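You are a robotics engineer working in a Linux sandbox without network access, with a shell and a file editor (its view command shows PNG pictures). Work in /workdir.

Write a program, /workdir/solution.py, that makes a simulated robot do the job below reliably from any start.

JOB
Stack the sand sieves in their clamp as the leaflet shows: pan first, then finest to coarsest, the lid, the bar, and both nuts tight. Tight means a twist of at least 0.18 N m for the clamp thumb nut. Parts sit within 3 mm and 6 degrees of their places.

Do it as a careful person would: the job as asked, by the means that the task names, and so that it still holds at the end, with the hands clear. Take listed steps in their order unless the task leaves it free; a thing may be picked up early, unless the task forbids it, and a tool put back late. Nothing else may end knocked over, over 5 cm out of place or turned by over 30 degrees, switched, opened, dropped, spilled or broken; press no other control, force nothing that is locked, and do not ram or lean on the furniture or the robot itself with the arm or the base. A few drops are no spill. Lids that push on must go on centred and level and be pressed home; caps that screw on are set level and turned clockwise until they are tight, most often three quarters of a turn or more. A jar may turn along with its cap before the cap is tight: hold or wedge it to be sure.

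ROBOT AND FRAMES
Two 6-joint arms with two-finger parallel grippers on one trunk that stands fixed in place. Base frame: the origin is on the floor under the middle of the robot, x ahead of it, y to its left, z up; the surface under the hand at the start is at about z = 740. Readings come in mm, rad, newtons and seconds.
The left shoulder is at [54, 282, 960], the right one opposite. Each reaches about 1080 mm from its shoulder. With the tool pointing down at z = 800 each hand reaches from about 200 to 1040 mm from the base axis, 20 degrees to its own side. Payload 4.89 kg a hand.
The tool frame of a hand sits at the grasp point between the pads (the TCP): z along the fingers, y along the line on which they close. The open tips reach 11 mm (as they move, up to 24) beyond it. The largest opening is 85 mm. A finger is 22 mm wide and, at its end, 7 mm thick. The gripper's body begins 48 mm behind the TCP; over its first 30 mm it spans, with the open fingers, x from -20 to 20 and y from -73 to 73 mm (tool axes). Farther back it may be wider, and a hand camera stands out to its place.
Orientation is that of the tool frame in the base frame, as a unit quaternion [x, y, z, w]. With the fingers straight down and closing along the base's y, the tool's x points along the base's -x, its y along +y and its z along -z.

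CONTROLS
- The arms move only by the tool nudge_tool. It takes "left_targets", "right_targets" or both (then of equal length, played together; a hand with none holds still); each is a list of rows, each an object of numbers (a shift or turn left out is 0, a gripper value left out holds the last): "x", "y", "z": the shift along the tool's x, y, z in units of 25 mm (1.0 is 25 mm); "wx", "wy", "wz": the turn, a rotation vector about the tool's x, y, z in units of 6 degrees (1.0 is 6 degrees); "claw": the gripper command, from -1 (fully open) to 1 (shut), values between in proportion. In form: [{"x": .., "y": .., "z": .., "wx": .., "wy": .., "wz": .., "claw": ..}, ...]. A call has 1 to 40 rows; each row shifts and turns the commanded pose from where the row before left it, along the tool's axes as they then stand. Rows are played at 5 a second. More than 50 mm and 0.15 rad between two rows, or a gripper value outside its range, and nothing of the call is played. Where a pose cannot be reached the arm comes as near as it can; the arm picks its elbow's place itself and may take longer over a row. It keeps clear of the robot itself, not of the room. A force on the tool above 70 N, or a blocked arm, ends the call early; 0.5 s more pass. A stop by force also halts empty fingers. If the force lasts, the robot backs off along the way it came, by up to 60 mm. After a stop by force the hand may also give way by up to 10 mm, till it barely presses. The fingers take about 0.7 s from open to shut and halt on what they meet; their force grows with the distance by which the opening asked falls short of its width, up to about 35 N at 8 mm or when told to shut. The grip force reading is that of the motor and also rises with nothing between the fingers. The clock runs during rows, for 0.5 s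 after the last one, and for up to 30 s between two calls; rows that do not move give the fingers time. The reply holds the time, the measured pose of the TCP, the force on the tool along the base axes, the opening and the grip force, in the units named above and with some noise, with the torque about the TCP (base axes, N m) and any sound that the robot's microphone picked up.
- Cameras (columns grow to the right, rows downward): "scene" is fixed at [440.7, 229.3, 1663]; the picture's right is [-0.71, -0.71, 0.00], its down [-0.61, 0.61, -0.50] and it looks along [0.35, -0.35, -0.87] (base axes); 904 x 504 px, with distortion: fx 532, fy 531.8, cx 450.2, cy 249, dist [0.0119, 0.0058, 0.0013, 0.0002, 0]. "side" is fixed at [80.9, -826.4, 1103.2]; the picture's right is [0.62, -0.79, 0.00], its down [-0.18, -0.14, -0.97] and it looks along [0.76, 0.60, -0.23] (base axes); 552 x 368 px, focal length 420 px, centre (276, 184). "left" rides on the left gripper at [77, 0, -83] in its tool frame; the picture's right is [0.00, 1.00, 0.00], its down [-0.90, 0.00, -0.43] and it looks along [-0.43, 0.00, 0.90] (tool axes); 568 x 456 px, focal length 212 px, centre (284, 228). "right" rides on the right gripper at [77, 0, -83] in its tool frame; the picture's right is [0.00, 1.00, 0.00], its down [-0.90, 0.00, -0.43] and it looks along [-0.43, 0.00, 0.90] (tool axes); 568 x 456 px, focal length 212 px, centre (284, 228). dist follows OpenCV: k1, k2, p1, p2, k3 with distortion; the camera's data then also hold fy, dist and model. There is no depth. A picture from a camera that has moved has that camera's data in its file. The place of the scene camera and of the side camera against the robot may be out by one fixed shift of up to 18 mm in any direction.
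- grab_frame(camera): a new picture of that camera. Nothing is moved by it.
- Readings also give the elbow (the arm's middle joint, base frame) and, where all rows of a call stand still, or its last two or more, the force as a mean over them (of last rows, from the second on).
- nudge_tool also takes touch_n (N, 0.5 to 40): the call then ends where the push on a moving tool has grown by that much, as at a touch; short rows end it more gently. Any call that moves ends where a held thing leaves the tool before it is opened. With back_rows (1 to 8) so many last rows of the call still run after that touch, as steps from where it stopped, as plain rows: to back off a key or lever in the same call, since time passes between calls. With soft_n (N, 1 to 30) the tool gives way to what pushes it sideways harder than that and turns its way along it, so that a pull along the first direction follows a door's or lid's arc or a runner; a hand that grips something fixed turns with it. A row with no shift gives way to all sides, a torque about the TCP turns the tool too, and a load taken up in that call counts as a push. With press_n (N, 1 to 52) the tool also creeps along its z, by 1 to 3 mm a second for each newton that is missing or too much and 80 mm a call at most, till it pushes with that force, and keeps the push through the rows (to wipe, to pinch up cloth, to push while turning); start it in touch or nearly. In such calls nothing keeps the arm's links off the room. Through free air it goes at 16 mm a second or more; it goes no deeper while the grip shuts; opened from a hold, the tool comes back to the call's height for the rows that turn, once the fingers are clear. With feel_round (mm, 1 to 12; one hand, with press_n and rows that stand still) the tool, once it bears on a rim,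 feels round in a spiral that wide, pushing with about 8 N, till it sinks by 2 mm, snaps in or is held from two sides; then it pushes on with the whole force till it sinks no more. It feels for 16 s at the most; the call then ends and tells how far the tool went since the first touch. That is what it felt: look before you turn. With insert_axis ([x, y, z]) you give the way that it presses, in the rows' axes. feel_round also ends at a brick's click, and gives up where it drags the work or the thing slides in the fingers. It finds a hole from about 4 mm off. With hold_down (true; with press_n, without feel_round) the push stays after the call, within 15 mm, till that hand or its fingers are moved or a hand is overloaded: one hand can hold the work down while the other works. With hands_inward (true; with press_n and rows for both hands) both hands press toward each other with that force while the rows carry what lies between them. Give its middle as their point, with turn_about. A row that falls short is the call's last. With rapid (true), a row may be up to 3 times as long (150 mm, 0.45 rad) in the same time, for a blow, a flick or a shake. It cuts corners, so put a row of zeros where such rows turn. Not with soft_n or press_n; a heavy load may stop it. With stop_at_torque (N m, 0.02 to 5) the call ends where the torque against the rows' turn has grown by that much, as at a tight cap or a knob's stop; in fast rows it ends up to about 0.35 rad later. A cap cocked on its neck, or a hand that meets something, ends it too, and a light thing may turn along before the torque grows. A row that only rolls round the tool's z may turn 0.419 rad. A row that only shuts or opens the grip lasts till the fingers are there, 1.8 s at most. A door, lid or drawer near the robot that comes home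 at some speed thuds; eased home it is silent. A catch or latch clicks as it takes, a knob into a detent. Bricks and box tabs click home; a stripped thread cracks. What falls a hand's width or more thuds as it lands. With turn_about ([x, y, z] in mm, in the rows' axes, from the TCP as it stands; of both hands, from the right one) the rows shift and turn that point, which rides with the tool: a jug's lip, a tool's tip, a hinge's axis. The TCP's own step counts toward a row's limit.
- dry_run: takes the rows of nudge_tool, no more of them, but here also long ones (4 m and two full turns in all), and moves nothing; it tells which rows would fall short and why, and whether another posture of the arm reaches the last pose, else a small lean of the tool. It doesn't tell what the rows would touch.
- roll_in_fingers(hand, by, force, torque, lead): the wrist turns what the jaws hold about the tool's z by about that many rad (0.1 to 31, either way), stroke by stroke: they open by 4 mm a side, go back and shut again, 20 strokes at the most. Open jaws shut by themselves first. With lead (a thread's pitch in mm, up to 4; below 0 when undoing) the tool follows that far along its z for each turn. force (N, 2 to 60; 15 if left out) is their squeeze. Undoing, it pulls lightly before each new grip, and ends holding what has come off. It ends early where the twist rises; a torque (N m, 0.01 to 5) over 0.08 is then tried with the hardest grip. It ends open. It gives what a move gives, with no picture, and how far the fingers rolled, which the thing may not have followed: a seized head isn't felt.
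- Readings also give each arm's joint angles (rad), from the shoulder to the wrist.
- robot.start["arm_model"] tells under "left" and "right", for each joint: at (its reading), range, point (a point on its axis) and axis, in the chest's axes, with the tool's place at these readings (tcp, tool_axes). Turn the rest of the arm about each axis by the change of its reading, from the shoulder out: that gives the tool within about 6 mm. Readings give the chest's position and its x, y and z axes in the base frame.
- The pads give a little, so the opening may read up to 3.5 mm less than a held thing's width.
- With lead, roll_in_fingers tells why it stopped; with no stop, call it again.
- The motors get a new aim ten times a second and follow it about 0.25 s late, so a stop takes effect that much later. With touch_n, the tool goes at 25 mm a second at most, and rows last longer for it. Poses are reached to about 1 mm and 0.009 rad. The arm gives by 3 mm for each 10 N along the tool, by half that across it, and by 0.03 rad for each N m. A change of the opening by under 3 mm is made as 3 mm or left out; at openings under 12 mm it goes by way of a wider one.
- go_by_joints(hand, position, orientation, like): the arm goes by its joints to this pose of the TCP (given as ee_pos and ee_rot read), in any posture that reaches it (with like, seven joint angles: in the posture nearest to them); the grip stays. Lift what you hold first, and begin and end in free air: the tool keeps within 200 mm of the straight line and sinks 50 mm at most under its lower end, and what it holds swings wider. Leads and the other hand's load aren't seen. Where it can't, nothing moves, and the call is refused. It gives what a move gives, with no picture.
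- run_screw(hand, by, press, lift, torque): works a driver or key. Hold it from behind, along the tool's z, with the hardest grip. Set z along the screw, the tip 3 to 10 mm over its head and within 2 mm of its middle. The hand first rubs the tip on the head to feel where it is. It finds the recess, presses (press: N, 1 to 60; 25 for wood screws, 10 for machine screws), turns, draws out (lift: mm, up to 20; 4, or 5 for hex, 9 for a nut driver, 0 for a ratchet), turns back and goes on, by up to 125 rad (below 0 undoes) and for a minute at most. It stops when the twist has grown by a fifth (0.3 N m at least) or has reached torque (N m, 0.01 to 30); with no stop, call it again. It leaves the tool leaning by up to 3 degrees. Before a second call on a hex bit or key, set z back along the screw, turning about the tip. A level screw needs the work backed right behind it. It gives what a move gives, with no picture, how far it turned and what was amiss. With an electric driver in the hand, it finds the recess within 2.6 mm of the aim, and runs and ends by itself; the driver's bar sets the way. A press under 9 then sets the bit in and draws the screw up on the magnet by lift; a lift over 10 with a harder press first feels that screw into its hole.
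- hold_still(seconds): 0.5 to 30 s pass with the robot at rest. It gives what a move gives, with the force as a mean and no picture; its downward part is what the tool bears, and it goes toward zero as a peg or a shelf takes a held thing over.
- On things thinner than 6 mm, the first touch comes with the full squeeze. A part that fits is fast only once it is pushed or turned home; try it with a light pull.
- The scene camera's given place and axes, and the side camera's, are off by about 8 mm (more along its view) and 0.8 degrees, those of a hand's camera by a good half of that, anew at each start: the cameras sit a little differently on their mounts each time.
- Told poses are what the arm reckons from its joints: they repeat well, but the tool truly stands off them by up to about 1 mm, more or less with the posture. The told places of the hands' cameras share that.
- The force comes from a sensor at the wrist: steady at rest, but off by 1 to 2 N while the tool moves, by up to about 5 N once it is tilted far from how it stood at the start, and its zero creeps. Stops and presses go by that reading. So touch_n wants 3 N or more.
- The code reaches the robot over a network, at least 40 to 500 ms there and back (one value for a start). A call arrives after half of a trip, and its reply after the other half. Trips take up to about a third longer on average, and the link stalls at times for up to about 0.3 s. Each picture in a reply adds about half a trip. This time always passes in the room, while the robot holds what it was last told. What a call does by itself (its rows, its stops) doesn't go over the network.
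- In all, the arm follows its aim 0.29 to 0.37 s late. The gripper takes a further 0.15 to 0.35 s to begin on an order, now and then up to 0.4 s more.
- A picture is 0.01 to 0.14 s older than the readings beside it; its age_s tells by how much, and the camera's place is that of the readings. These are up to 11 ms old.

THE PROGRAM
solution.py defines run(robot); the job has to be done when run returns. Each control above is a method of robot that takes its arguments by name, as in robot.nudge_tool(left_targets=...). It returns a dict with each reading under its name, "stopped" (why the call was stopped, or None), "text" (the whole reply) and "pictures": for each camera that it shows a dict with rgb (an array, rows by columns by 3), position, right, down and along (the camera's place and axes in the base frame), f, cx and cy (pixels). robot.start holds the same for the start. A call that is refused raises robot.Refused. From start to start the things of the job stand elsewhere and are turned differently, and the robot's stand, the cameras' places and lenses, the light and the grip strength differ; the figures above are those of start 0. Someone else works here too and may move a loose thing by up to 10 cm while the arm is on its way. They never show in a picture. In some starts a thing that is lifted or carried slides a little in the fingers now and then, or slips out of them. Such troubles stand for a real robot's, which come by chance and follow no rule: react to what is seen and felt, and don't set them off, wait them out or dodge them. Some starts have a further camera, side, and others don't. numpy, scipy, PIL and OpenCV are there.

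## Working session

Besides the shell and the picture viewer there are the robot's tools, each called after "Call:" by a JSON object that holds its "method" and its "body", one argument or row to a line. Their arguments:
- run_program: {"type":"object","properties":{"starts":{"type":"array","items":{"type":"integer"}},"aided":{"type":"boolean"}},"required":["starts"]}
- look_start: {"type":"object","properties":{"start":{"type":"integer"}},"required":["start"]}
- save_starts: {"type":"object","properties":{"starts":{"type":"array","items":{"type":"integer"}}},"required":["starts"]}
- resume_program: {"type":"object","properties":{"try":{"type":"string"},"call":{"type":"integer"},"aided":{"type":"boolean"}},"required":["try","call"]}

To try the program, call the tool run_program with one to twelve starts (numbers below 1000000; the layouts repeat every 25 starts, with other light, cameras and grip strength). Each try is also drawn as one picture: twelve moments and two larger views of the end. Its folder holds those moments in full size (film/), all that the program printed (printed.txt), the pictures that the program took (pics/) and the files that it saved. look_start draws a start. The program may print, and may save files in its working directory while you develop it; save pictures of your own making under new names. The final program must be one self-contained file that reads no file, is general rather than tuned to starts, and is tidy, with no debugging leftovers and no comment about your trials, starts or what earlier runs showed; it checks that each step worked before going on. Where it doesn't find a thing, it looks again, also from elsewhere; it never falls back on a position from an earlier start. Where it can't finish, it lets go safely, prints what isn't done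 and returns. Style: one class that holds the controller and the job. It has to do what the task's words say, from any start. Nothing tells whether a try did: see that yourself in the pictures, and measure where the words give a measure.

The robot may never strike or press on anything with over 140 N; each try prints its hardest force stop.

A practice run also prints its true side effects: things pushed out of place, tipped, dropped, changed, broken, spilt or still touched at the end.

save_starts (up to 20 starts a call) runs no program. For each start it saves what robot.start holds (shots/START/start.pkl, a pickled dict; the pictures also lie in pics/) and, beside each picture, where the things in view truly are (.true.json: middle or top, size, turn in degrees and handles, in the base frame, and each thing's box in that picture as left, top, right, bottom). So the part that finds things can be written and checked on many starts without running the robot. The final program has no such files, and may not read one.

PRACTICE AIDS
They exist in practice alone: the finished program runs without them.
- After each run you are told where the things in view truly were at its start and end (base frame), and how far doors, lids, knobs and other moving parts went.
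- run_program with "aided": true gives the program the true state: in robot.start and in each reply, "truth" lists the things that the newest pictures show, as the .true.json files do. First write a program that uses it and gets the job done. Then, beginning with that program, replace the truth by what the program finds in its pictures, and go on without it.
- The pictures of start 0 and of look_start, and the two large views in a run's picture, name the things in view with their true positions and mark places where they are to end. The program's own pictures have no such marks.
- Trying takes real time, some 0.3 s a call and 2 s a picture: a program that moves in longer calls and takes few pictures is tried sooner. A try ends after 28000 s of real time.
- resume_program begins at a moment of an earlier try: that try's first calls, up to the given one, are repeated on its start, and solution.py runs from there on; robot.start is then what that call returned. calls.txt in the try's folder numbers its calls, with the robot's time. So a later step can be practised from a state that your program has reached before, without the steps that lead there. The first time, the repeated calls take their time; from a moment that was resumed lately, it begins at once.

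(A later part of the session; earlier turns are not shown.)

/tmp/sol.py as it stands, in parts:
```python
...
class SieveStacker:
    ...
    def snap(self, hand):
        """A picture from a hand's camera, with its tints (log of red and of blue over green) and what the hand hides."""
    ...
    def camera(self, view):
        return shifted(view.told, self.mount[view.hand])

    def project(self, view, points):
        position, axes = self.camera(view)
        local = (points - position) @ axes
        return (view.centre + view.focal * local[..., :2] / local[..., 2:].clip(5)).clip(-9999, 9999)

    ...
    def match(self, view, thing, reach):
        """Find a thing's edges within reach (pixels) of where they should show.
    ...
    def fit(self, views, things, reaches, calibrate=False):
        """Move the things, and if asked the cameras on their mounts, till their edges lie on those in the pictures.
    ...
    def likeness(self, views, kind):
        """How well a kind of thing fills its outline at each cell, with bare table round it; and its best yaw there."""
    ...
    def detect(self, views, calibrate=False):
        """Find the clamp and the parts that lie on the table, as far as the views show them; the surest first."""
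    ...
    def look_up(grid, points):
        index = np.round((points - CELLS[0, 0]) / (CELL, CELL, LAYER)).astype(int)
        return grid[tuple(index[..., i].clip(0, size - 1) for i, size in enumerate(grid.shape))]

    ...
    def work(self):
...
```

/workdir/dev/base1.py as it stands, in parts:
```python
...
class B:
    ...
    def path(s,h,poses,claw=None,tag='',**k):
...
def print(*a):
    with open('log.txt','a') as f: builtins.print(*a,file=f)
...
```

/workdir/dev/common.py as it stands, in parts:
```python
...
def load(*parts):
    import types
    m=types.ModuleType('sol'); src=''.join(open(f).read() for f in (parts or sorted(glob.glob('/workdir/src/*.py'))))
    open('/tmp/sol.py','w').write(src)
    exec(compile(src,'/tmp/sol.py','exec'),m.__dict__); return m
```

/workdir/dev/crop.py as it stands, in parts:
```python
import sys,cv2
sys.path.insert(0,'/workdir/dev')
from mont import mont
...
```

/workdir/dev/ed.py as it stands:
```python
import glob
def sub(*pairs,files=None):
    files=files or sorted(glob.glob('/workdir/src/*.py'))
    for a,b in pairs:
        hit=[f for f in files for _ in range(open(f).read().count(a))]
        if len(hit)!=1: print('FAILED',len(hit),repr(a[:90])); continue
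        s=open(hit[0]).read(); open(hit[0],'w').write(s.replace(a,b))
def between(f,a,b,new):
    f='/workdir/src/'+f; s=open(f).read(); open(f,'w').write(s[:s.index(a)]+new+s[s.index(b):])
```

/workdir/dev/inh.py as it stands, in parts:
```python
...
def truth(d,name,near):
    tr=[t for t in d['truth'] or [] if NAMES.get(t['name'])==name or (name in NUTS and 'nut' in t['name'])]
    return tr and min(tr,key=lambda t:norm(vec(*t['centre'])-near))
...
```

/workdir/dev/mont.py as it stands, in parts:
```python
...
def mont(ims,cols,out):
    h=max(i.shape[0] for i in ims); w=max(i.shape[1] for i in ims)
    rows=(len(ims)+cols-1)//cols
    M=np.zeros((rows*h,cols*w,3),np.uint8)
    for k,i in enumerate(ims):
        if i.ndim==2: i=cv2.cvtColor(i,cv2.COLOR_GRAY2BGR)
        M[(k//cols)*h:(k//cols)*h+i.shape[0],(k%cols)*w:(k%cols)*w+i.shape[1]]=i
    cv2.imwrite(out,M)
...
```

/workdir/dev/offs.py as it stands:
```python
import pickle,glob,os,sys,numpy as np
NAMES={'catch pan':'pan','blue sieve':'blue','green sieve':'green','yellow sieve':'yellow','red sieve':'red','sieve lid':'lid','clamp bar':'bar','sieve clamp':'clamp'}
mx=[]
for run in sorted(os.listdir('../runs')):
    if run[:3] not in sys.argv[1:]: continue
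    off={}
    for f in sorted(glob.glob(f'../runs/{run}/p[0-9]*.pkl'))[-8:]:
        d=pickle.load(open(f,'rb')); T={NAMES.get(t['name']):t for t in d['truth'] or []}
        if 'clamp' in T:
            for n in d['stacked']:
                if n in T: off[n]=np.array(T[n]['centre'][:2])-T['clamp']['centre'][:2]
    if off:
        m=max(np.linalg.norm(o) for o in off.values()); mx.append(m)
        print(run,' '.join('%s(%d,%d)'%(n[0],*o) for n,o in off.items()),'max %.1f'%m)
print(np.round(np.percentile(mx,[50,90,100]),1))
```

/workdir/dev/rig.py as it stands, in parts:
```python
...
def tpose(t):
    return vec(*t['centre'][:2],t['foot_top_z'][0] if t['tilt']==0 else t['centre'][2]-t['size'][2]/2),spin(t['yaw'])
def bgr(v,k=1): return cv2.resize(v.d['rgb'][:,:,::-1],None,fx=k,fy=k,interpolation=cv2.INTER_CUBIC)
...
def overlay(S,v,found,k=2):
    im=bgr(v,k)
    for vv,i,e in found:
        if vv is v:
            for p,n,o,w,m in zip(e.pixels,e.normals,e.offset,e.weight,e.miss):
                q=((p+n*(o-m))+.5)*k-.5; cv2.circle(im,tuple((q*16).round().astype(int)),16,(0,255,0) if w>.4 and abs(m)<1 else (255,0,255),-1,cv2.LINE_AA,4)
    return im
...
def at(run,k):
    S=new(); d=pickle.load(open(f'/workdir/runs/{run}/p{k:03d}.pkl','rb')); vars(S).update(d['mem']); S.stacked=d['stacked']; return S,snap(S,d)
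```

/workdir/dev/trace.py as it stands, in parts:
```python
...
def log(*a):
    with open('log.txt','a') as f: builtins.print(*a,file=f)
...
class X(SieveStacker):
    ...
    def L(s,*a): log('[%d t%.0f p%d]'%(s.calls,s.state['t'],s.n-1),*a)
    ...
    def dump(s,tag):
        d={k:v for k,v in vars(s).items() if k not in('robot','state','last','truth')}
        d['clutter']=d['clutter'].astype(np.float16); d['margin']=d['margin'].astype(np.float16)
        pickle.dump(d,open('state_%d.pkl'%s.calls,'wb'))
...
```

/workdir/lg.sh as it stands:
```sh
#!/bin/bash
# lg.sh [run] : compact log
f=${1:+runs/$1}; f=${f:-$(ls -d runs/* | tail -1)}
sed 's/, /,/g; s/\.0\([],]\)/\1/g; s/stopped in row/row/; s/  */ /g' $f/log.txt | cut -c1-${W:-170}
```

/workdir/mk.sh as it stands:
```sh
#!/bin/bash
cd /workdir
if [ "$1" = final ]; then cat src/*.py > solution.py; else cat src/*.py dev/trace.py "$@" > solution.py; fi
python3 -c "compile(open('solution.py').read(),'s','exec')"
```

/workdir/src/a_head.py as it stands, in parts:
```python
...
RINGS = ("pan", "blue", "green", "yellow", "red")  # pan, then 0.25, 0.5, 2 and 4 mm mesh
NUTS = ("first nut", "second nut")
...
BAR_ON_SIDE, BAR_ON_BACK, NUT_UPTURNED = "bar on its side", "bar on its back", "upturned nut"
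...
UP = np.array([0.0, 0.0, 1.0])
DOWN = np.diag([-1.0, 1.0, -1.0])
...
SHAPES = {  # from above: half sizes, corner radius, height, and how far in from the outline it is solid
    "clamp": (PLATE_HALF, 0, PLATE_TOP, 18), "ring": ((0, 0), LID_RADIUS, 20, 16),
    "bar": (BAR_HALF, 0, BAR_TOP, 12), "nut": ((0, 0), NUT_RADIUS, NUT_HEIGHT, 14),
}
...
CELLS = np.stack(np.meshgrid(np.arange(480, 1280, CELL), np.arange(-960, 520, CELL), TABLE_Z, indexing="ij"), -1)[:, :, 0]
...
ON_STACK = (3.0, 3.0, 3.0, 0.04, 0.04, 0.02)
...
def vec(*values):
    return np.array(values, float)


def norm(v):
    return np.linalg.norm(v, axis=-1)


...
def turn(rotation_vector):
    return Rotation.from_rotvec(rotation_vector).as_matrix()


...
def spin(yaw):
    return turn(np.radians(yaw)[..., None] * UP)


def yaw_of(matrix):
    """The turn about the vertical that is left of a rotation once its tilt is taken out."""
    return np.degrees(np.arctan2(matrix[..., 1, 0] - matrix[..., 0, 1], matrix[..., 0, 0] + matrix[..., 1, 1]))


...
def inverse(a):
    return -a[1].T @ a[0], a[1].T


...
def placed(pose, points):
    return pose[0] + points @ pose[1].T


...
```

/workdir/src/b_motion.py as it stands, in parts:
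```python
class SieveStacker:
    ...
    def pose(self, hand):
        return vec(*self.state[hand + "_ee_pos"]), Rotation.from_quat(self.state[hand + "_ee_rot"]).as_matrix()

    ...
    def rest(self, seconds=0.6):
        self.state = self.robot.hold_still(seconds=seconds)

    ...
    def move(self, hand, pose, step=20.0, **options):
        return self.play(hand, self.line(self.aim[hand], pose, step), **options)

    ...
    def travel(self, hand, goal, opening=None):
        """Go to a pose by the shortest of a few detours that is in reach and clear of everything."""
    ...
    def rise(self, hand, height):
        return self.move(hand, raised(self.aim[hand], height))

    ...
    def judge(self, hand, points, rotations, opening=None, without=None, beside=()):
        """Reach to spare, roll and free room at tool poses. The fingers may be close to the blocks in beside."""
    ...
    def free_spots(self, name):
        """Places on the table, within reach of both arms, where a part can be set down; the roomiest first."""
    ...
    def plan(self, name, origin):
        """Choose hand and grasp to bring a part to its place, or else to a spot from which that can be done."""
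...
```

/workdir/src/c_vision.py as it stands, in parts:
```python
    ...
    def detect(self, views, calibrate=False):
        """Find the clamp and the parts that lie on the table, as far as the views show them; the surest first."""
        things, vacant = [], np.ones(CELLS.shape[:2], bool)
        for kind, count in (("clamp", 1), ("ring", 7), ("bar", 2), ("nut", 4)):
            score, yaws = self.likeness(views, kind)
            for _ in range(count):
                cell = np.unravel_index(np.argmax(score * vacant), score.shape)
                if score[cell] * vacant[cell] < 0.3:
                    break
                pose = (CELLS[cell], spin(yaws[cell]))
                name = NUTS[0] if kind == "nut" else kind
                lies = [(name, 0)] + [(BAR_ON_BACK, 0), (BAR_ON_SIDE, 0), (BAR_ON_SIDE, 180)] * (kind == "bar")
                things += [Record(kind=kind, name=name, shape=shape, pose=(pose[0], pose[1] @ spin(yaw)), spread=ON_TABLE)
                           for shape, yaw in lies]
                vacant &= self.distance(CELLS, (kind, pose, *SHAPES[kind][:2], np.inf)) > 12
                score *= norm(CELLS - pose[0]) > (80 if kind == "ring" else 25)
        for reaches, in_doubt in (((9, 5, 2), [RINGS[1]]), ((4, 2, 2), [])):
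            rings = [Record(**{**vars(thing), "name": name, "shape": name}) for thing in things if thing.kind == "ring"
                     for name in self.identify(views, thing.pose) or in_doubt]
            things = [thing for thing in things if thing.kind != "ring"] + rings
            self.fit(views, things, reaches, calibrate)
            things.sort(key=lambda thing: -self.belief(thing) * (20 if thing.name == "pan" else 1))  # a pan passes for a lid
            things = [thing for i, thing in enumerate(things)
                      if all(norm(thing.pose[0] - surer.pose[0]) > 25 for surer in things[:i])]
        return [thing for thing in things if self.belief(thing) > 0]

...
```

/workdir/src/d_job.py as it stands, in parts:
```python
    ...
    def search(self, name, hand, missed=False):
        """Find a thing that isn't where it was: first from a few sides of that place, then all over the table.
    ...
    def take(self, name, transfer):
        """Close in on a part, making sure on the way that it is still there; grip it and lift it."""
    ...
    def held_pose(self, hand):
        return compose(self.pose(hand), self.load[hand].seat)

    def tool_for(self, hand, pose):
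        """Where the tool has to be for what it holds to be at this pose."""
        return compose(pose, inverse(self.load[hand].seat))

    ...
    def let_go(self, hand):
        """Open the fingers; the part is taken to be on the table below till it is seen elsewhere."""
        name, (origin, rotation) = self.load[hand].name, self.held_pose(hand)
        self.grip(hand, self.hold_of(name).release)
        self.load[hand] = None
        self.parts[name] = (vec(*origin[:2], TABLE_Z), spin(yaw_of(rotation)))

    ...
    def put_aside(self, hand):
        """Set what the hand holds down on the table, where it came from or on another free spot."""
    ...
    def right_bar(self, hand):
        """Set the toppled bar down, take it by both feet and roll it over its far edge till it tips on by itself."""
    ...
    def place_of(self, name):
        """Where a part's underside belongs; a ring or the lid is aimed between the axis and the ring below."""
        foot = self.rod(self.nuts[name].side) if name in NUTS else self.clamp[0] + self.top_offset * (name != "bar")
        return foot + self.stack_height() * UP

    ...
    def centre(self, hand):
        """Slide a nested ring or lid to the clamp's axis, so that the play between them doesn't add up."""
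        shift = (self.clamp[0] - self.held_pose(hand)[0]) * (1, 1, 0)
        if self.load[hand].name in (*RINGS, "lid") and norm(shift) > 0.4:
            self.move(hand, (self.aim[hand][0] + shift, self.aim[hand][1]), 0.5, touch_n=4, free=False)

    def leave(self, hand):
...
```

Call:
{"method": "resume_program", "body": {
  "try": "034_start204",
  "call": 208,
  "aided": true
}}

```text
start 204: the program ran to its end; ended at 457 s after 68 calls; force stops 0; side effects: none; picture: runs/036_start204/film.png
truly, at the start (base frame, mm): sieve clamp middle [884.0, -267.0, 841.0], turned 102.0 degrees; catch pan middle [692.0, -505.0, 757.0], turned 91.0 degrees; blue sieve middle [819.0, -14.0, 757.0], turned -165.0 degrees; green sieve middle [743.0, -680.0, 757.0], turned -92.0 degrees; yellow sieve middle [731.0, 192.0, 757.0], turned -36.0 degrees; red sieve middle [901.0, -465.0, 757.0], turned 118.0 degrees; sieve lid middle [663.0, -85.0, 753.0], turned 160.0 degrees; clamp bar middle [693.0, -284.0, 757.0], turned -70.0 degrees; clamp thumb nut middle [885.0, 110.0, 747.0], turned -129.0 degrees; clamp thumb nut middle [963.0, -585.0, 747.0], turned 157.0 degrees
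truly, at the end (base frame, mm): sieve clamp middle [884.0, -267.0, 841.0], turned 102.0 degrees; catch pan middle [884.0, -267.0, 769.0], turned -155.0 degrees; blue sieve middle [883.0, -267.0, 796.0], turned -77.0 degrees; green sieve middle [883.0, -267.0, 823.0], turned 38.0 degrees; yellow sieve middle [883.0, -267.0, 850.0], turned -107.0 degrees; red sieve middle [883.0, -267.0, 877.0], turned 102.0 degrees; sieve lid middle [882.0, -266.0, 900.0], turned 125.0 degrees; clamp bar middle [884.0, -266.0, 914.0], turned -79.0 degrees; clamp thumb nut middle [885.0, 110.0, 747.0], turned -129.0 degrees; clamp thumb nut middle [963.0, -585.0, 747.0], turned 157.0 degrees; sieve leaflet middle [1144.0, -189.0, 873.0], turned -95.0 degrees
```

```bash
cd /workdir && ./lg.sh | cut -c1-170
```

```text
[208 t331 p-1] SEARCH bar run gap 35.9
[214 t342 p2] register bar side(695,-304)0.96 cla(884,-268)0.91
[214 t342 p2] found [695,-304,740] err [7,7,5] tilt 0/90
[214 t342 p2] PLAN bar ('right','lean',0,-42,282,False,'cost 0.7') 0.0s
[227 t360 p5] held take bar d [2.6,0.1,-3] 2 err [9,6,2] tilt 2/90
[227 t360 p5] RIGHTBAR bar on its side
[230 t365 p6] held set_down bar d [-2.2,0.3,2.4] 1 err [-5,9,4] tilt 1/90
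[234 t373 p6] lowered bar [-183.5,-51.7,-157] F [-0.5,0.3,1] gap 12.1
[238 t380 p7] site ([700,-320,740],-60)
[246 t400 p7] SEARCH bar right_bar gap 85.0
[252 t410 p10] register fir(963,-586)0.88 bar(721,-355)0.98 cla(883,-268)0.90
[252 t410 p10] found [721,-355,740] err [-0,-1,-0] tilt 0/0
[252 t410 p10] PLAN bar ('right','lean',0,30,281,False,'cost 0.6') 0.0s
[264 t432 p14] held bring bar d [-0.4,-0.1,-4.9] 0 err [0,-2,-1] tilt 0/0
[270 t452 p15] feel ['the right tool went since the first touch: [-0.8,-1.9,-7.5]']
```

```bash
cd /workdir && cat > dev/x9.py <<'E'

class D(X):
    def grab(s):
        for _ in range(5):
            t=s.plan('bar',s.place_of('bar'))
            if t is None: raise RuntimeError('no plan')
            if s.take('bar',t): return t.hand
    def topple(s,rng):
        hand=s.grab(); ok=[]
        sign=rng.choice((-1,1)) if s.shape['bar']=='bar' else -1
        for spot,yaw,room in s.free_spots('bar'):
            if room<44 or s.look_up(s.margin,spot)<90 or rng.random()<.8: continue
            for y in (yaw,yaw-180):
                tool=s.tool_for(hand,(spot+45*UP,spin(float(y))@turn(vec(sign*.9,0,0))))
                v=s.judge(hand,tool[0][None],tool[1][None])
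                if v.slack[0]>40 and v.room[0]>15 and v.roll[0]<100 and abs(yaw_of(tool[1]@DOWN))<120 and norm((spot-s.shoulder[hand])[:2])<850: ok.append(tool)
        tool=ok[rng.integers(len(ok))]
        s.travel(hand,tool); s.let_go(hand); s.rest(1.5); s.rise(hand,80); s.L('DROP'); s.dump('d'); s.search('bar',hand)
    def install(s,name):
        if name=='bar':
            rng=np.random.default_rng(int(s.clamp[0][0]*100))
            for i in range(3):
                s.topple(rng)
                if i and s.shape['bar']==BAR_ON_SIDE: s.topple(rng)
                for _ in range(4):
                    if s.shape['bar']=='bar': break
                    hand=s.grab(); s.right_bar(hand)
                    if s.load[hand]: s.put_aside(hand)
        if name in NUTS: raise RuntimeError('enough')
        super().install(name)
def run(robot):
    s=D(robot)
    try: s.work()
    except Exception: log(traceback.format_exc())
    s.L('END',len(s.stacked))
E
./mk.sh dev/x9.py
```

```text
(no output)
```

Call:
{"method": "run_program", "body": {
  "starts": [200,202,203,206,209,211],
  "aided": true
}}

```text
start 200: the program ran to its end; ended at 673 s after 355 calls; force stops 0; side effects: none; picture: runs/037_start200/film.png
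truly, at the start (base frame, mm): sieve clamp middle [865.0, -200.0, 841.0], turned -90.0 degrees; catch pan middle [722.0, -262.0, 757.0], turned 5.0 degrees; blue sieve middle [883.0, -27.0, 757.0], turned 89.0 degrees; green sieve middle [898.0, -658.0, 757.0], turned 59.0 degrees; yellow sieve middle [757.0, 136.0, 757.0], turned -60.0 degrees; red sieve middle [985.0, -386.0, 757.0], turned 164.0 degrees; sieve lid middle [719.0, -80.0, 753.0], turned 82.0 degrees; clamp bar middle [977.0, -62.0, 757.0], turned 85.0 degrees; clamp thumb nut middle [915.0, 125.0, 747.0], turned -102.0 degrees; clamp thumb nut middle [884.0, -390.0, 747.0], turned 132.0 degrees
truly, at the end (base frame, mm): sieve clamp middle [865.0, -200.0, 841.0], turned -90.0 degrees; catch pan middle [865.0, -201.0, 769.0], turned 100.0 degrees; blue sieve middle [865.0, -201.0, 796.0], turned 105.0 degrees; green sieve middle [865.0, -200.0, 823.0], turned 168.0 degrees; yellow sieve middle [865.0, -200.0, 850.0], turned -36.0 degrees; red sieve middle [865.0, -201.0, 877.0], turned 164.0 degrees; sieve lid middle [865.0, -202.0, 900.0], turned 107.0 degrees; clamp bar middle [865.0, -201.0, 914.0], turned 90.0 degrees; clamp thumb nut middle [915.0, 125.0, 747.0], turned -102.0 degrees; clamp thumb nut middle [884.0, -390.0, 747.0], turned 132.0 degrees
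Not done: enough. Not in place: first nut, second nut. The nuts are not known to be tight.

start 202: the program ran to its end; ended at 528 s after 334 calls; force stops 0; side effects: none; picture: runs/037_start202/film.png
truly, at the start (base frame, mm): sieve clamp middle [855.0, -223.0, 841.0], turned 0.0 degrees; catch pan middle [758.0, -610.0, 757.0], turned -46.0 degrees; blue sieve middle [913.0, 197.0, 757.0], turned -162.0 degrees; green sieve middle [785.0, -406.0, 757.0], turned -178.0 degrees; yellow sieve middle [908.0, -16.0, 757.0], turned 88.0 degrees; red sieve middle [966.0, -666.0, 757.0], turned -166.0 degrees; sieve lid middle [756.0, -5.0, 753.0], turned 124.0 degrees; clamp bar middle [672.0, -364.0, 757.0], turned 97.0 degrees; clamp thumb nut middle [801.0, 233.0, 747.0], turned 3.0 degrees; clamp thumb nut middle [890.0, -522.0, 747.0], turned -17.0 degrees
truly, at the end (base frame, mm): sieve clamp middle [855.0, -223.0, 841.0], turned 0.0 degrees; catch pan middle [856.0, -223.0, 769.0], turned -18.0 degrees; blue sieve middle [856.0, -223.0, 796.0], turned 154.0 degrees; green sieve middle [855.0, -223.0, 823.0], turned -165.0 degrees; yellow sieve middle [855.0, -224.0, 850.0], turned 51.0 degrees; red sieve middle [854.0, -223.0, 877.0], turned -137.0 degrees; sieve lid middle [855.0, -223.0, 900.0], turned 108.0 degrees; clamp bar middle [855.0, -223.0, 914.0], turned -180.0 degrees; clamp thumb nut middle [801.0, 233.0, 747.0], turned 3.0 degrees; clamp thumb nut middle [890.0, -522.0, 747.0], turned -17.0 degrees
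Not done: enough. Not in place: first nut, second nut. The nuts are not known to be tight.

start 203: the program ran to its end; ended at 660 s after 367 calls; force stops 0; side effects: none; picture: runs/037_start203/film.png
truly, at the start (base frame, mm): sieve clamp middle [765.0, -236.0, 841.0], turned -98.0 degrees; catch pan middle [692.0, -456.0, 757.0], turned -74.0 degrees; blue sieve middle [832.0, -29.0, 757.0], turned -63.0 degrees; green sieve middle [717.0, -627.0, 757.0], turned 14.0 degrees; yellow sieve middle [694.0, 244.0, 757.0], turned -85.0 degrees; red sieve middle [872.0, -564.0, 757.0], turned -135.0 degrees; sieve lid middle [678.0, 52.0, 753.0], turned -77.0 degrees; clamp bar middle [637.0, -185.0, 757.0], turned 101.0 degrees; clamp thumb nut middle [819.0, 100.0, 747.0], turned -1.0 degrees; clamp thumb nut middle [921.0, -398.0, 747.0], turned 60.0 degrees
truly, at the end (base frame, mm): sieve clamp middle [765.0, -236.0, 841.0], turned -98.0 degrees; catch pan middle [764.0, -235.0, 769.0], turned 20.0 degrees; blue sieve middle [764.0, -236.0, 796.0], turned -26.0 degrees; green sieve middle [764.0, -236.0, 823.0], turned 124.0 degrees; yellow sieve middle [765.0, -236.0, 850.0], turned -6.0 degrees; red sieve middle [764.0, -236.0, 877.0], turned -79.0 degrees; sieve lid middle [763.0, -236.0, 900.0], turned -77.0 degrees; clamp bar middle [765.0, -237.0, 914.0], turned -98.0 degrees; clamp thumb nut middle [819.0, 100.0, 747.0], turned -1.0 degrees; clamp thumb nut middle [921.0, -398.0, 747.0], turned 60.0 degrees
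Not done: enough. Not in place: first nut, second nut. The nuts are not known to be tight.

start 206: the program ran to its end; ended at 756 s after 430 calls; force stops 0; side effects: none; picture: runs/037_start206/film.png
truly, at the start (base frame, mm): sieve clamp middle [888.0, -162.0, 841.0], turned 131.0 degrees; catch pan middle [744.0, -403.0, 757.0], turned 81.0 degrees; blue sieve middle [898.0, 67.0, 757.0], turned -56.0 degrees; green sieve middle [736.0, -585.0, 757.0], turned 112.0 degrees; yellow sieve middle [713.0, 95.0, 757.0], turned 99.0 degrees; red sieve middle [911.0, -368.0, 757.0], turned -145.0 degrees; sieve lid middle [1063.0, 210.0, 753.0], turned 31.0 degrees; clamp bar middle [696.0, -181.0, 757.0], turned -110.0 degrees; clamp thumb nut middle [769.0, -7.0, 747.0], turned 169.0 degrees; clamp thumb nut middle [842.0, -553.0, 747.0], turned 31.0 degrees
truly, at the end (base frame, mm): sieve clamp middle [888.0, -162.0, 841.0], turned 131.0 degrees; catch pan middle [888.0, -163.0, 769.0], turned 45.0 degrees; blue sieve middle [888.0, -162.0, 796.0], turned -36.0 degrees; green sieve middle [889.0, -163.0, 823.0], turned 91.0 degrees; yellow sieve middle [888.0, -162.0, 850.0], turned 19.0 degrees; red sieve middle [888.0, -161.0, 877.0], turned -151.0 degrees; sieve lid middle [888.0, -161.0, 900.0], turned 1.0 degrees; clamp bar middle [887.0, -161.0, 914.0], turned -49.0 degrees; clamp thumb nut middle [769.0, -7.0, 747.0], turned 169.0 degrees; clamp thumb nut middle [842.0, -553.0, 747.0], turned 31.0 degrees
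Not done: enough. Not in place: first nut, second nut. The nuts are not known to be tight.

start 209: the program ran to its end; ended at 863 s after 401 calls; force stops 0; side effects: none; picture: runs/037_start209/film.png
truly, at the start (base frame, mm): sieve clamp middle [889.0, -195.0, 841.0], turned -106.0 degrees; catch pan middle [728.0, -489.0, 757.0], turned -30.0 degrees; blue sieve middle [891.0, 55.0, 757.0], turned -69.0 degrees; green sieve middle [912.0, -597.0, 757.0], turned 86.0 degrees; yellow sieve middle [655.0, 149.0, 757.0], turned 8.0 degrees; red sieve middle [902.0, -404.0, 757.0], turned 32.0 degrees; sieve lid middle [654.0, -1.0, 753.0], turned -94.0 degrees; clamp bar middle [696.0, -171.0, 757.0], turned 143.0 degrees; clamp thumb nut middle [758.0, 74.0, 747.0], turned 65.0 degrees; clamp thumb nut middle [709.0, -322.0, 747.0], turned 91.0 degrees
truly, at the end (base frame, mm): sieve clamp middle [889.0, -195.0, 841.0], turned -106.0 degrees; catch pan middle [889.0, -196.0, 769.0], turned 54.0 degrees; blue sieve middle [889.0, -196.0, 796.0], turned -83.0 degrees; green sieve middle [889.0, -196.0, 823.0], turned 171.0 degrees; yellow sieve middle [889.0, -196.0, 850.0], turned 33.0 degrees; red sieve middle [889.0, -196.0, 877.0], turned 73.0 degrees; sieve lid middle [888.0, -196.0, 900.0], turned -94.0 degrees; clamp bar middle [889.0, -196.0, 914.0], turned 74.0 degrees; clamp thumb nut middle [758.0, 74.0, 747.0], turned 65.0 degrees; clamp thumb nut middle [709.0, -322.0, 747.0], turned 91.0 degrees
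Not done: enough. Not in place: first nut, second nut. The nuts are not known to be tight.

start 211: the program ran to its end; ended at 478 s after 265 calls; force stops 0; side effects: none; picture: runs/037_start211/film.png
truly, at the start (base frame, mm): sieve clamp middle [841.0, -167.0, 841.0], turned -87.0 degrees; catch pan middle [688.0, -431.0, 757.0], turned 72.0 degrees; blue sieve middle [802.0, 37.0, 757.0], turned 4.0 degrees; green sieve middle [776.0, -621.0, 757.0], turned 4.0 degrees; yellow sieve middle [740.0, 265.0, 757.0], turned -80.0 degrees; red sieve middle [857.0, -435.0, 757.0], turned 48.0 degrees; sieve lid middle [674.0, 94.0, 753.0], turned 83.0 degrees; clamp bar middle [683.0, -139.0, 757.0], turned -68.0 degrees; clamp thumb nut middle [911.0, 47.0, 747.0], turned -161.0 degrees; clamp thumb nut middle [930.0, -560.0, 747.0], turned -102.0 degrees
truly, at the end (base frame, mm): sieve clamp middle [841.0, -167.0, 841.0], turned -87.0 degrees; catch pan middle [841.0, -166.0, 769.0], turned -177.0 degrees; blue sieve middle [842.0, -167.0, 796.0], turned 69.0 degrees; green sieve middle [842.0, -167.0, 823.0], turned 111.0 degrees; yellow sieve middle [841.0, -167.0, 850.0], turned -84.0 degrees; red sieve middle [840.0, -168.0, 877.0], turned 100.0 degrees; sieve lid middle [840.0, -168.0, 900.0], turned 70.0 degrees; clamp bar middle [746.0, -455.0, 752.0], turned -66.0 degrees; clamp thumb nut middle [911.0, 47.0, 747.0], turned -161.0 degrees; clamp thumb nut middle [930.0, -560.0, 747.0], turned -102.0 degrees
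Not done: no plan. Not in place: bar, first nut, second nut. The nuts are not known to be tight.
```

```bash
cd /workdir && for d in runs/037_*; do echo == $d; ./lg.sh $(basename $d) | grep "DROP\|RIGHTBAR\|site\|found.*/\(90\|1[78].\)\|STOP\|END\|NO\|Error\|ASIDE" | cut -c1-110 | sed 's/ t[0-9]* / /' | tr '\n' ' ' | cut -c1-1500; echo; done; cd dev; python3 offs.py 037
```

```text
== runs/037_start200
[126 p34] STOP rise row 4 (right hand): the held thing left the tool; the commanded pose is now the measu [231 p61] DROP [250 p67] DROP [270 p73] DROP [276 p76] found [867,-505,740] err [-11,4,5] tilt 0/90 [290 p79] DROP [296 p82] found [752,6,740] err [-10,5,5] tilt 0/90 [305 p85] RIGHTBAR bar on its side [316 p87] site ([761,-381,740],-90) [355 p97] END 7 

== runs/037_start202
[123 p34] see sight_part yellow NO q0.00 n0 d [1.1,-0.4,-0] [0,0,0] at [909.9,-16.9,740] tilt 0.0 true [9 [142 p40] ASIDE install [266 p65] DROP [285 p71] DROP [304 p77] DROP [334 p87] END 7 

== runs/037_start203
[64 p20] see sight_part blue NO q0.02 n1 d [0.1,-4.1,0] [0,-0,-0] at [832.3,-33.2,740] tilt 0.0 true [887 [239 p61] DROP [259 p67] DROP [265 p70] found [803,-476,740] err [9,6,5] tilt 0/90 [281 p73] DROP [287 p76] found [711,107,738] err [-8,6,3] tilt 1/90 [298 p79] RIGHTBAR bar on its side [309 p81] site ([722,-441,740],-60) [336 p87] DROP [367 p97] END 7 

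== runs/037_start206
[236 p56] DROP [255 p62] DROP [274 p68] DROP [280 p71] found [789,-355,740] err [-11,3,5] tilt 0/90 [293 p74] DROP [303 p79] see sight_part bar NO q0.10 n17 d [-3.5,4.4,-0] [0,-0,0.6] at [710,-303.2,740] tilt 0.0 true [6 [310 p82] found [692,-382,739] err [0,-1,-1] tilt 1/180 [319 p85] RIGHTBAR bar on its back [330 p87] site ([760,-380,740],-90) [369 p102] found [760,-404,740] err [-1,11,5] tilt 0/90 [379 p105] RIGHTBAR bar on its side [390 p107] site ([760,-420,740],-60) [430 p117] END 7 

== runs/037_start209
[240 p56] DROP [259 p62] DROP [265 p65] found [746,-544,740] err [6,-10,5] tilt 0/90 [278 p68] DROP [284 p71] found [744,-474,740] err [-0,-1,0] tilt 0/180 [293 p74] RIGHTBAR bar on its back [306 p76] site ([741,-481,740],-60) [321 p79] found [752,-500,740] err [-5,9,5] tilt 0/90 [332 p82] RIGHTBAR bar on its side [343 p84] site ([759,-501,740],-60) [370 p90] DROP [401 p100] END 7 

== runs/037_start211
[185 p48] STOP rise row 4 (right hand): the held thing left the tool; the commanded pose is now the measu [240 p61] DROP [246 p64] found [722,-470,750] err [-11,-10,8] tilt 54/90 [248 p65] see sight_part bar NO q0.43 n42 d [-3.7,6.4,2.5] [-1.9,-0.9,0.3] at [725.9,-464.7,746.3] tilt 5 [255 p68] found [736,-467,731] err [3,-6,-12] tilt 56/90 [257 p69] see sight_part bar NO q0.07 n5 d [0.2,-4.3,-1.1] [1.5,-0.5,0.3] at [733.7,-469.6,733.4] tilt 54 [264 p72] found [743,-457,713] err [11,4,-30] tilt 60/90 [265 p72] END 6 

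037_start200 p(0,-1) b(0,-1) g(0,0) y(0,0) r(0,-1) l(0,-2) max 2.0
037_start202 p(1,0) b(1,0) g(0,0) y(0,-1) r(-1,0) l(0,0) max 1.0
037_start203 p(-1,1) b(-1,0) g(-1,0) y(0,0) r(-1,0) l(-2,0) max 2.0
037_start206 p(0,-1) b(0,0) g(1,-1) y(0,0) r(0,1) l(0,1) max 1.4
037_start209 p(0,-1) b(0,-1) g(0,-1) y(0,-1) r(0,-1) l(-1,-1) max 1.4
037_start211 p(0,1) b(1,0) g(1,0) y(0,0) r(-1,-1) l(-1,-1) max 1.4
[1.4 2.  2. ]
```

```bash
cd /workdir && ./lg.sh 037_start211 | grep -A4 DROP | cut -c1-150; ./lg.sh 037_start206 | grep -A8 "p74. DROP" | cut -c1-150; ./lg.sh 037_start206 | grep -A12 "p87. *site" | cut -c1-150;  grep -h "centre lid" runs/037*/log.txt | cut -c1-100; cd dev; cat > t3.py <<'E'
from inh import *
ims=[]
for run,ks in (('037_start211',(62,63,64)),('037_start206',(75,76,77))):
    S,v=at(run,ks[0])
    vs=[snap(S,pickle.load(open(f'../runs/{run}/p%03d.pkl'%k,'rb'))) for k in ks]
    sc,yw=S.likeness(vs,'bar'); c=np.unravel_index(np.argmax(sc),sc.shape); print(sc.max(),CELLS[c],yw[c],truth(v.d,'bar',0))
    f=S.fit
    def g(v,th,*a):
        r=f(v,th,*a); print([(t.shape[10:],t.pose[0][:2].round().tolist(),round(float(t.share),2)) for t in th if t.name=='bar']); return r
    S.fit=g; S.detect(vs); ims+=[bgr(v) for v in vs]
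mont(ims,3,'/workdir/pics/m.png')
E
python3 t3.py
```

```text
[240 t397 p61] DROP
[240 t397 p61] SEARCH bar topple gap 36.3
[246 t410 p64] register fir(930,-560)0.78 cla(841,-167)0.86
[246 t410 p64] found [722,-470,750] err [-11,-10,8] tilt 54/90
[246 t410 p64] PLAN bar ('right','lean',0,-67,330,[740,-540],'cost 11.2') 1.0s
[293 t481 p74] DROP
[293 t481 p74] SEARCH bar topple gap 24.4
[299 t490 p77] register fir(841,-553)0.93 fir(768,-8)0.92 bar back(715,-301)0.84
[299 t490 p77] found [715,-301,740]
[299 t490 p77] PLAN bar ('right','lean',10,80,311,False,'cost 1.7') 0.0s
[303 t501 p79] see sight_part bar NO q0.10 n17 d [-3.5,4.4,-0] [0,-0,0.6] at [710,-303.2,740] tilt 0.0 true [692,-381,757] 180 80.0
[304 t502 p79] SEARCH bar take gap 44.4
[310 t510 p82] register fir(768,-8)0.91 fir(841,-554)0.89
[310 t510 p82] found [692,-382,739] err [0,-1,-1] tilt 1/180
[330 t560 p87] site ([760,-380,740],-90)
[338 t578 p87] SEARCH bar right_bar gap 85.2
[344 t590 p90] register fir(840,-553)0.96 fir(768,-9)0.86
[369 t645 p102] register fir(769,-8)0.96 fir(842,-554)0.93 bar side(760,-404)0.89 cla(888,-163)0.87
[369 t645 p102] found [760,-404,740] err [-1,11,5] tilt 0/90
[369 t645 p102] PLAN bar ('right','lean',10,0,311,False,'cost 1.1') 0.0s
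[379 t663 p105] held take bar d [0,0.4,-0.8] 0 err [-1,11,4] tilt 0/90
[379 t663 p105] RIGHTBAR bar on its side
[382 t667 p106] held set_down bar d [0.2,0,-0] 0 err [-6,9,4] tilt 0/90
[386 t676 p106] lowered bar [-126.9,-257,-157.4] F [-0.2,0.2,1.2] gap 12.0
[390 t683 p107] site ([760,-420,740],-60)
[400 t704 p107] SEARCH bar right_bar gap 85.2
[406 t715 p110] register fir(841,-554)0.97 bar(779,-454)0.95 fir(768,-8)0.83
[213 t380 p57]    lowered-centre lid [0.4, 0.3] [0.2, -0.2] F [0.0, 0.9, 0.4]
[249 t386 p61]    lowered-centre lid [-0.4, 0.4] [1.0, -0.1] F [-0.2, 0.2, 0.5]
[220 t355 p57]    lowered-centre lid [0.4, -0.4] [-0.7, 0.2] F [0.0, -0.8, -0.2]
[218 t344 p52]    lowered-centre lid [1.4, -0.8] [1.0, -0.1] F [-0.9, -2.4, 1.4]
[220 t446 p52]    lowered-centre lid [0.4, -0.1] [-0.6, 0.2] F [-0.2, -0.6, -0.5]
[222 t367 p57]    lowered-centre lid [-0.2, -0.0] [-0.2, -0.0] F [-0.4, -0.6, 1.3]
0.7946814 [ 744. -452.  740.] 115.0 {'name': 'clamp bar', 'centre': [746.0, -455.0, 752.0], 'size': [180.0, 24.0, 34.0], 'yaw': -66.0, 'tilt': 90, 'foot_top_z': [740.0, 764.0]}
[('', [1074.0, -171.0], 0.3), (' back', [1094.0, -143.0], 0.18), (' side', [1058.0, -172.0], 0.33), (' side', [1049.0, -177.0], 0.2), ('', [715.0, -394.0], 0.21), (' back', [730.0, -391.0], 0.13), (' side', [737.0, -406.0], 0.43), (' side', [730.0, -390.0], 0.46)]
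[(' side', [729.0, -390.0], 0.46), (' side', [1057.0, -173.0], 0.31), (' back', [1104.0, -141.0], 0.23)]
0.83532256 [ 704. -308.  740.] 80.0 []
[('', [704.0, -300.0], 0.44), (' back', [715.0, -301.0], 0.84), (' side', [703.0, -301.0], 0.35), (' side', [699.0, -297.0], 0.26), ('', [1063.0, 21.0], 0.36), (' back', [1068.0, 41.0], 0.23), (' side', [1056.0, 3.0], 0.3), (' side', [1060.0, 24.0], 0.22)]
[(' back', [715.0, -301.0], 0.84), ('', [1062.0, 21.0], 0.31)]
```

View /workdir/pics/m.png

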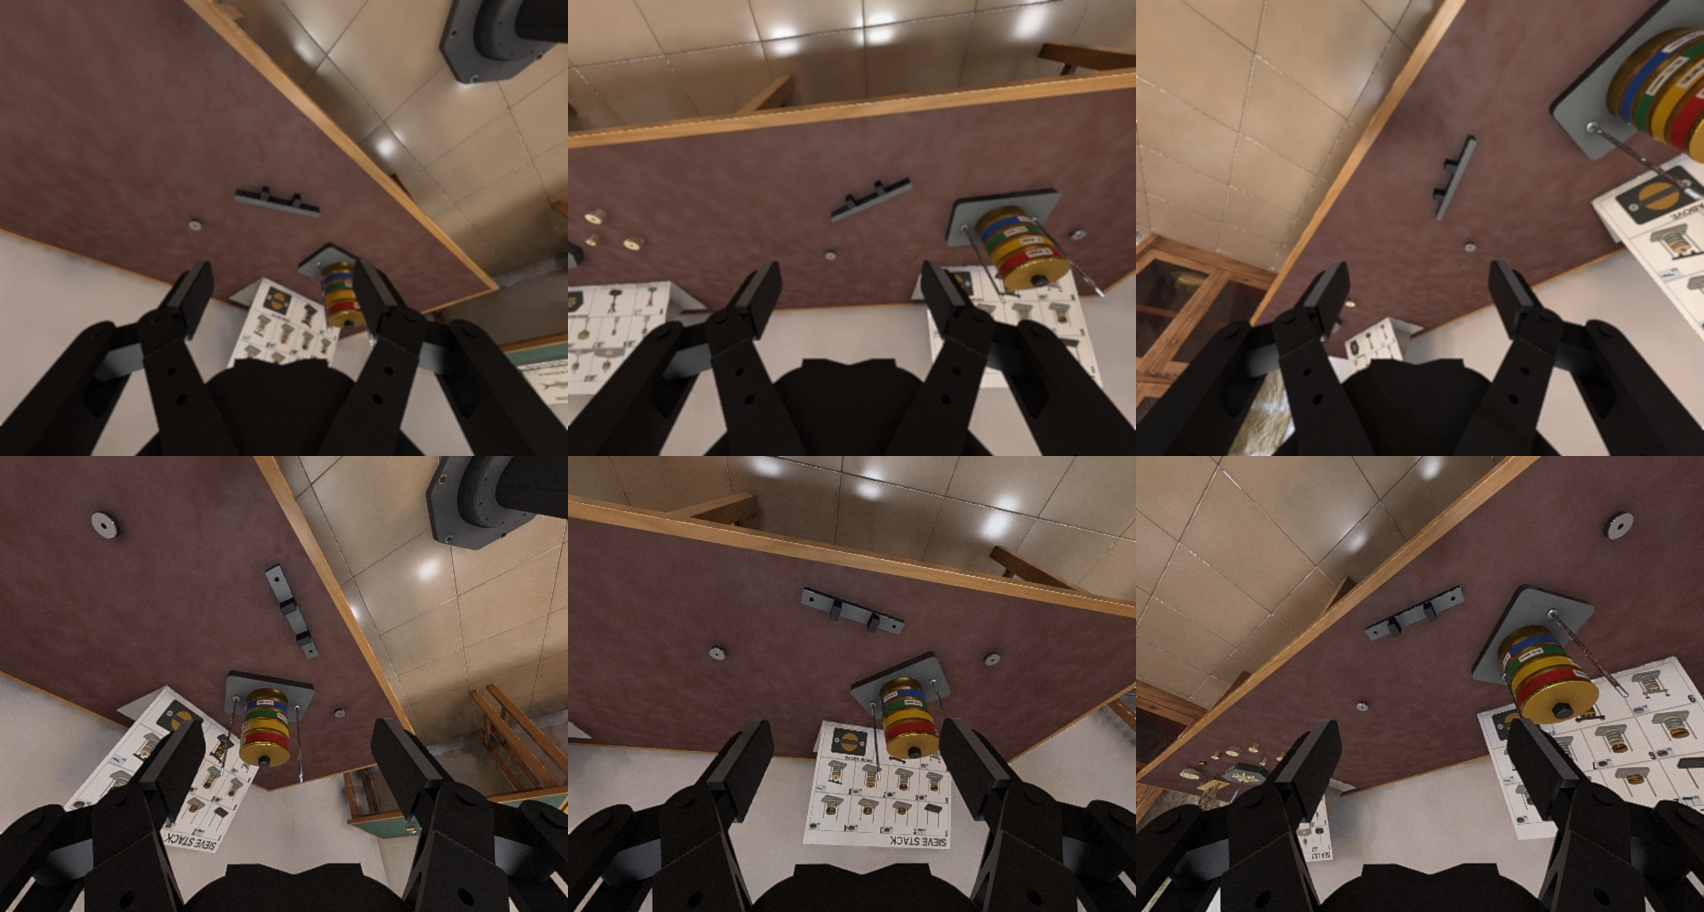

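```bash
cd /workdir && cat > /tmp/e2.py <<'E'
import sys; sys.path.insert(0,'/workdir/dev')
from ed import *
sub(('''        for kind, count in (("clamp", 1), ("ring", 7), ("bar", 2), ("nut", 4)):
            score, yaws = self.likeness(views, kind)
''','''        maps = {kind: self.likeness(views, kind) for kind in SHAPES}
        for kind, count, least in (("clamp", 1, 0.3), ("bar", 1, 0.55), ("ring", 7, 0.3), ("bar", 1, 0.3), ("nut", 4, 0.3)):
            score, yaws = maps[kind]
'''),('vacant[cell] < 0.3:','vacant[cell] < least:'),
('''        shift = (self.clamp[0] - self.held_pose(hand)[0]) * (1, 1, 0)
        if self.load[hand].name in (*RINGS, "lid") and norm(shift) > 0.4:
            self.move(hand, (self.aim[hand][0] + shift, self.aim[hand][1]), 0.5, touch_n=4, free=False)
''','''        for _ in range(2):
            shift = (self.clamp[0] - self.held_pose(hand)[0]) * (1, 1, 0)
            if self.load[hand].name in (*RINGS, "lid") and norm(shift) > 0.7:
                self.move(hand, (self.aim[hand][0] + 0.8 * shift, self.aim[hand][1]), 0.5, touch_n=4, free=False)
'''))
E
python3 /tmp/e2.py; cd dev; python3 t3.py | cut -c1-200; cat > lidcal.py <<'E'
from inh import *
def one(run):
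    out=[]
    for f in sorted(glob.glob(f'../runs/{run}/p[0-9]*.pkl'))[12:]:
        k=int(f[-7:-4]); d=pickle.load(open(f,'rb'))
        if len(d['stacked'])!=5 or d['tag'].split()[0] not in('take','leave'): continue
        S,v=at(run,k); t=truth(d,'lid',0)
        if not t or t['tilt']: continue
        th=Record(name='lid',shape='lid',pose=tpose(t),spread=(1e-6,)*6); e=S.match(v,th,5)
        if not e: continue
        eye=placed(inverse(th.pose),S.camera(v)[0]); a=np.degrees(np.arctan2(e.model[:,1],e.model[:,0])-np.arctan2(eye[1],eye[0]))%360
        g=((S.project(v,placed(th.pose,e.model[:,:3]*(1.02,1.02,1)))-e.pixels)*e.normals).sum(1)
        out+=[(d['tag'].split()[0],x,o) for x,o,w in zip(a,e.offset/g,e.weight) if w>.5]
    return out
if __name__=='__main__':
    runs=[r for r in sorted(os.listdir('../runs')) if r[:3] in sys.argv[1:]]
    R=sum(Pool(4).map(one,runs),[])
    for tag in('take','leave'):
        print(tag,np.array([np.median([o for t,a,o in R if t==tag and abs((a-c+180)%360-180)<15] or [np.nan]) for c in range(0,360,30)]))
E
python3 lidcal.py 025 026 028 034; cat > t1.py <<'E'
from inh import *
ims=[]
for run,k in (('037_start200',58),('037_start203',58)):
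    S,v=at(run,k); th=Record(name='lid',shape='lid',pose=S.parts['lid'],spread=ON_STACK); f=S.fit([v],[th],(12,4,2)); print(v.d['tag'],th.pose[0],truth(v.d,'lid',0)['centre'],S.clamp[0])
    ims.append(cv2.getRectSubPix(overlay(S,v,f,4),(760,700),tuple(S.project(v,th.pose[0][None])[0]*4)))
mont(ims,2,'/workdir/pics/m.png')
E
python3 t1.py
```

```text
0.7946814 [ 744. -452.  740.] 115.0 {'name': 'clamp bar', 'centre': [746.0, -455.0, 752.0], 'size': [180.0, 24.0, 34.0], 'yaw': -66.0, 'tilt': 90, 'foot_top_z': [740.0, 764.0]}
[('', [742.0, -456.0], 0.31), (' back', [749.0, -451.0], 0.16), (' side', [756.0, -450.0], 0.58), (' side', [756.0, -451.0], 0.83), ('', [1074.0, -171.0], 0.3), (' back', [1094.0, -143.0], 0.18), (' s
[(' side', [756.0, -450.0], 0.84), (' side', [1057.0, -172.0], 0.31), (' back', [1104.0, -142.0], 0.23)]
0.83532256 [ 704. -308.  740.] 80.0 []
[('', [703.0, -307.0], 0.4), (' back', [715.0, -301.0], 0.84), (' side', [703.0, -298.0], 0.34), (' side', [702.0, -298.0], 0.21), ('', [1063.0, 21.0], 0.36), (' back', [1068.0, 41.0], 0.23), (' side'
[(' back', [715.0, -301.0], 0.84), ('', [1062.0, 21.0], 0.31)]
take [-0.64 -0.94 -1.01 -0.91 -0.52 -0.2  -0.05 -0.    0.1   0.16  0.09 -0.09]
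leave [-0.5  -0.75 -0.92 -0.77 -0.55 -0.22 -0.16  0.02  0.03  0.03 -0.05 -0.41]
leave  [ 865.47 -200.56  885.69] [865.0, -202.0, 900.0] [ 864.86 -200.08  740.  ]
leave  [ 763.72 -235.68  885.89] [763.0, -236.0, 900.0] [ 764.18 -235.66  740.  ]
```

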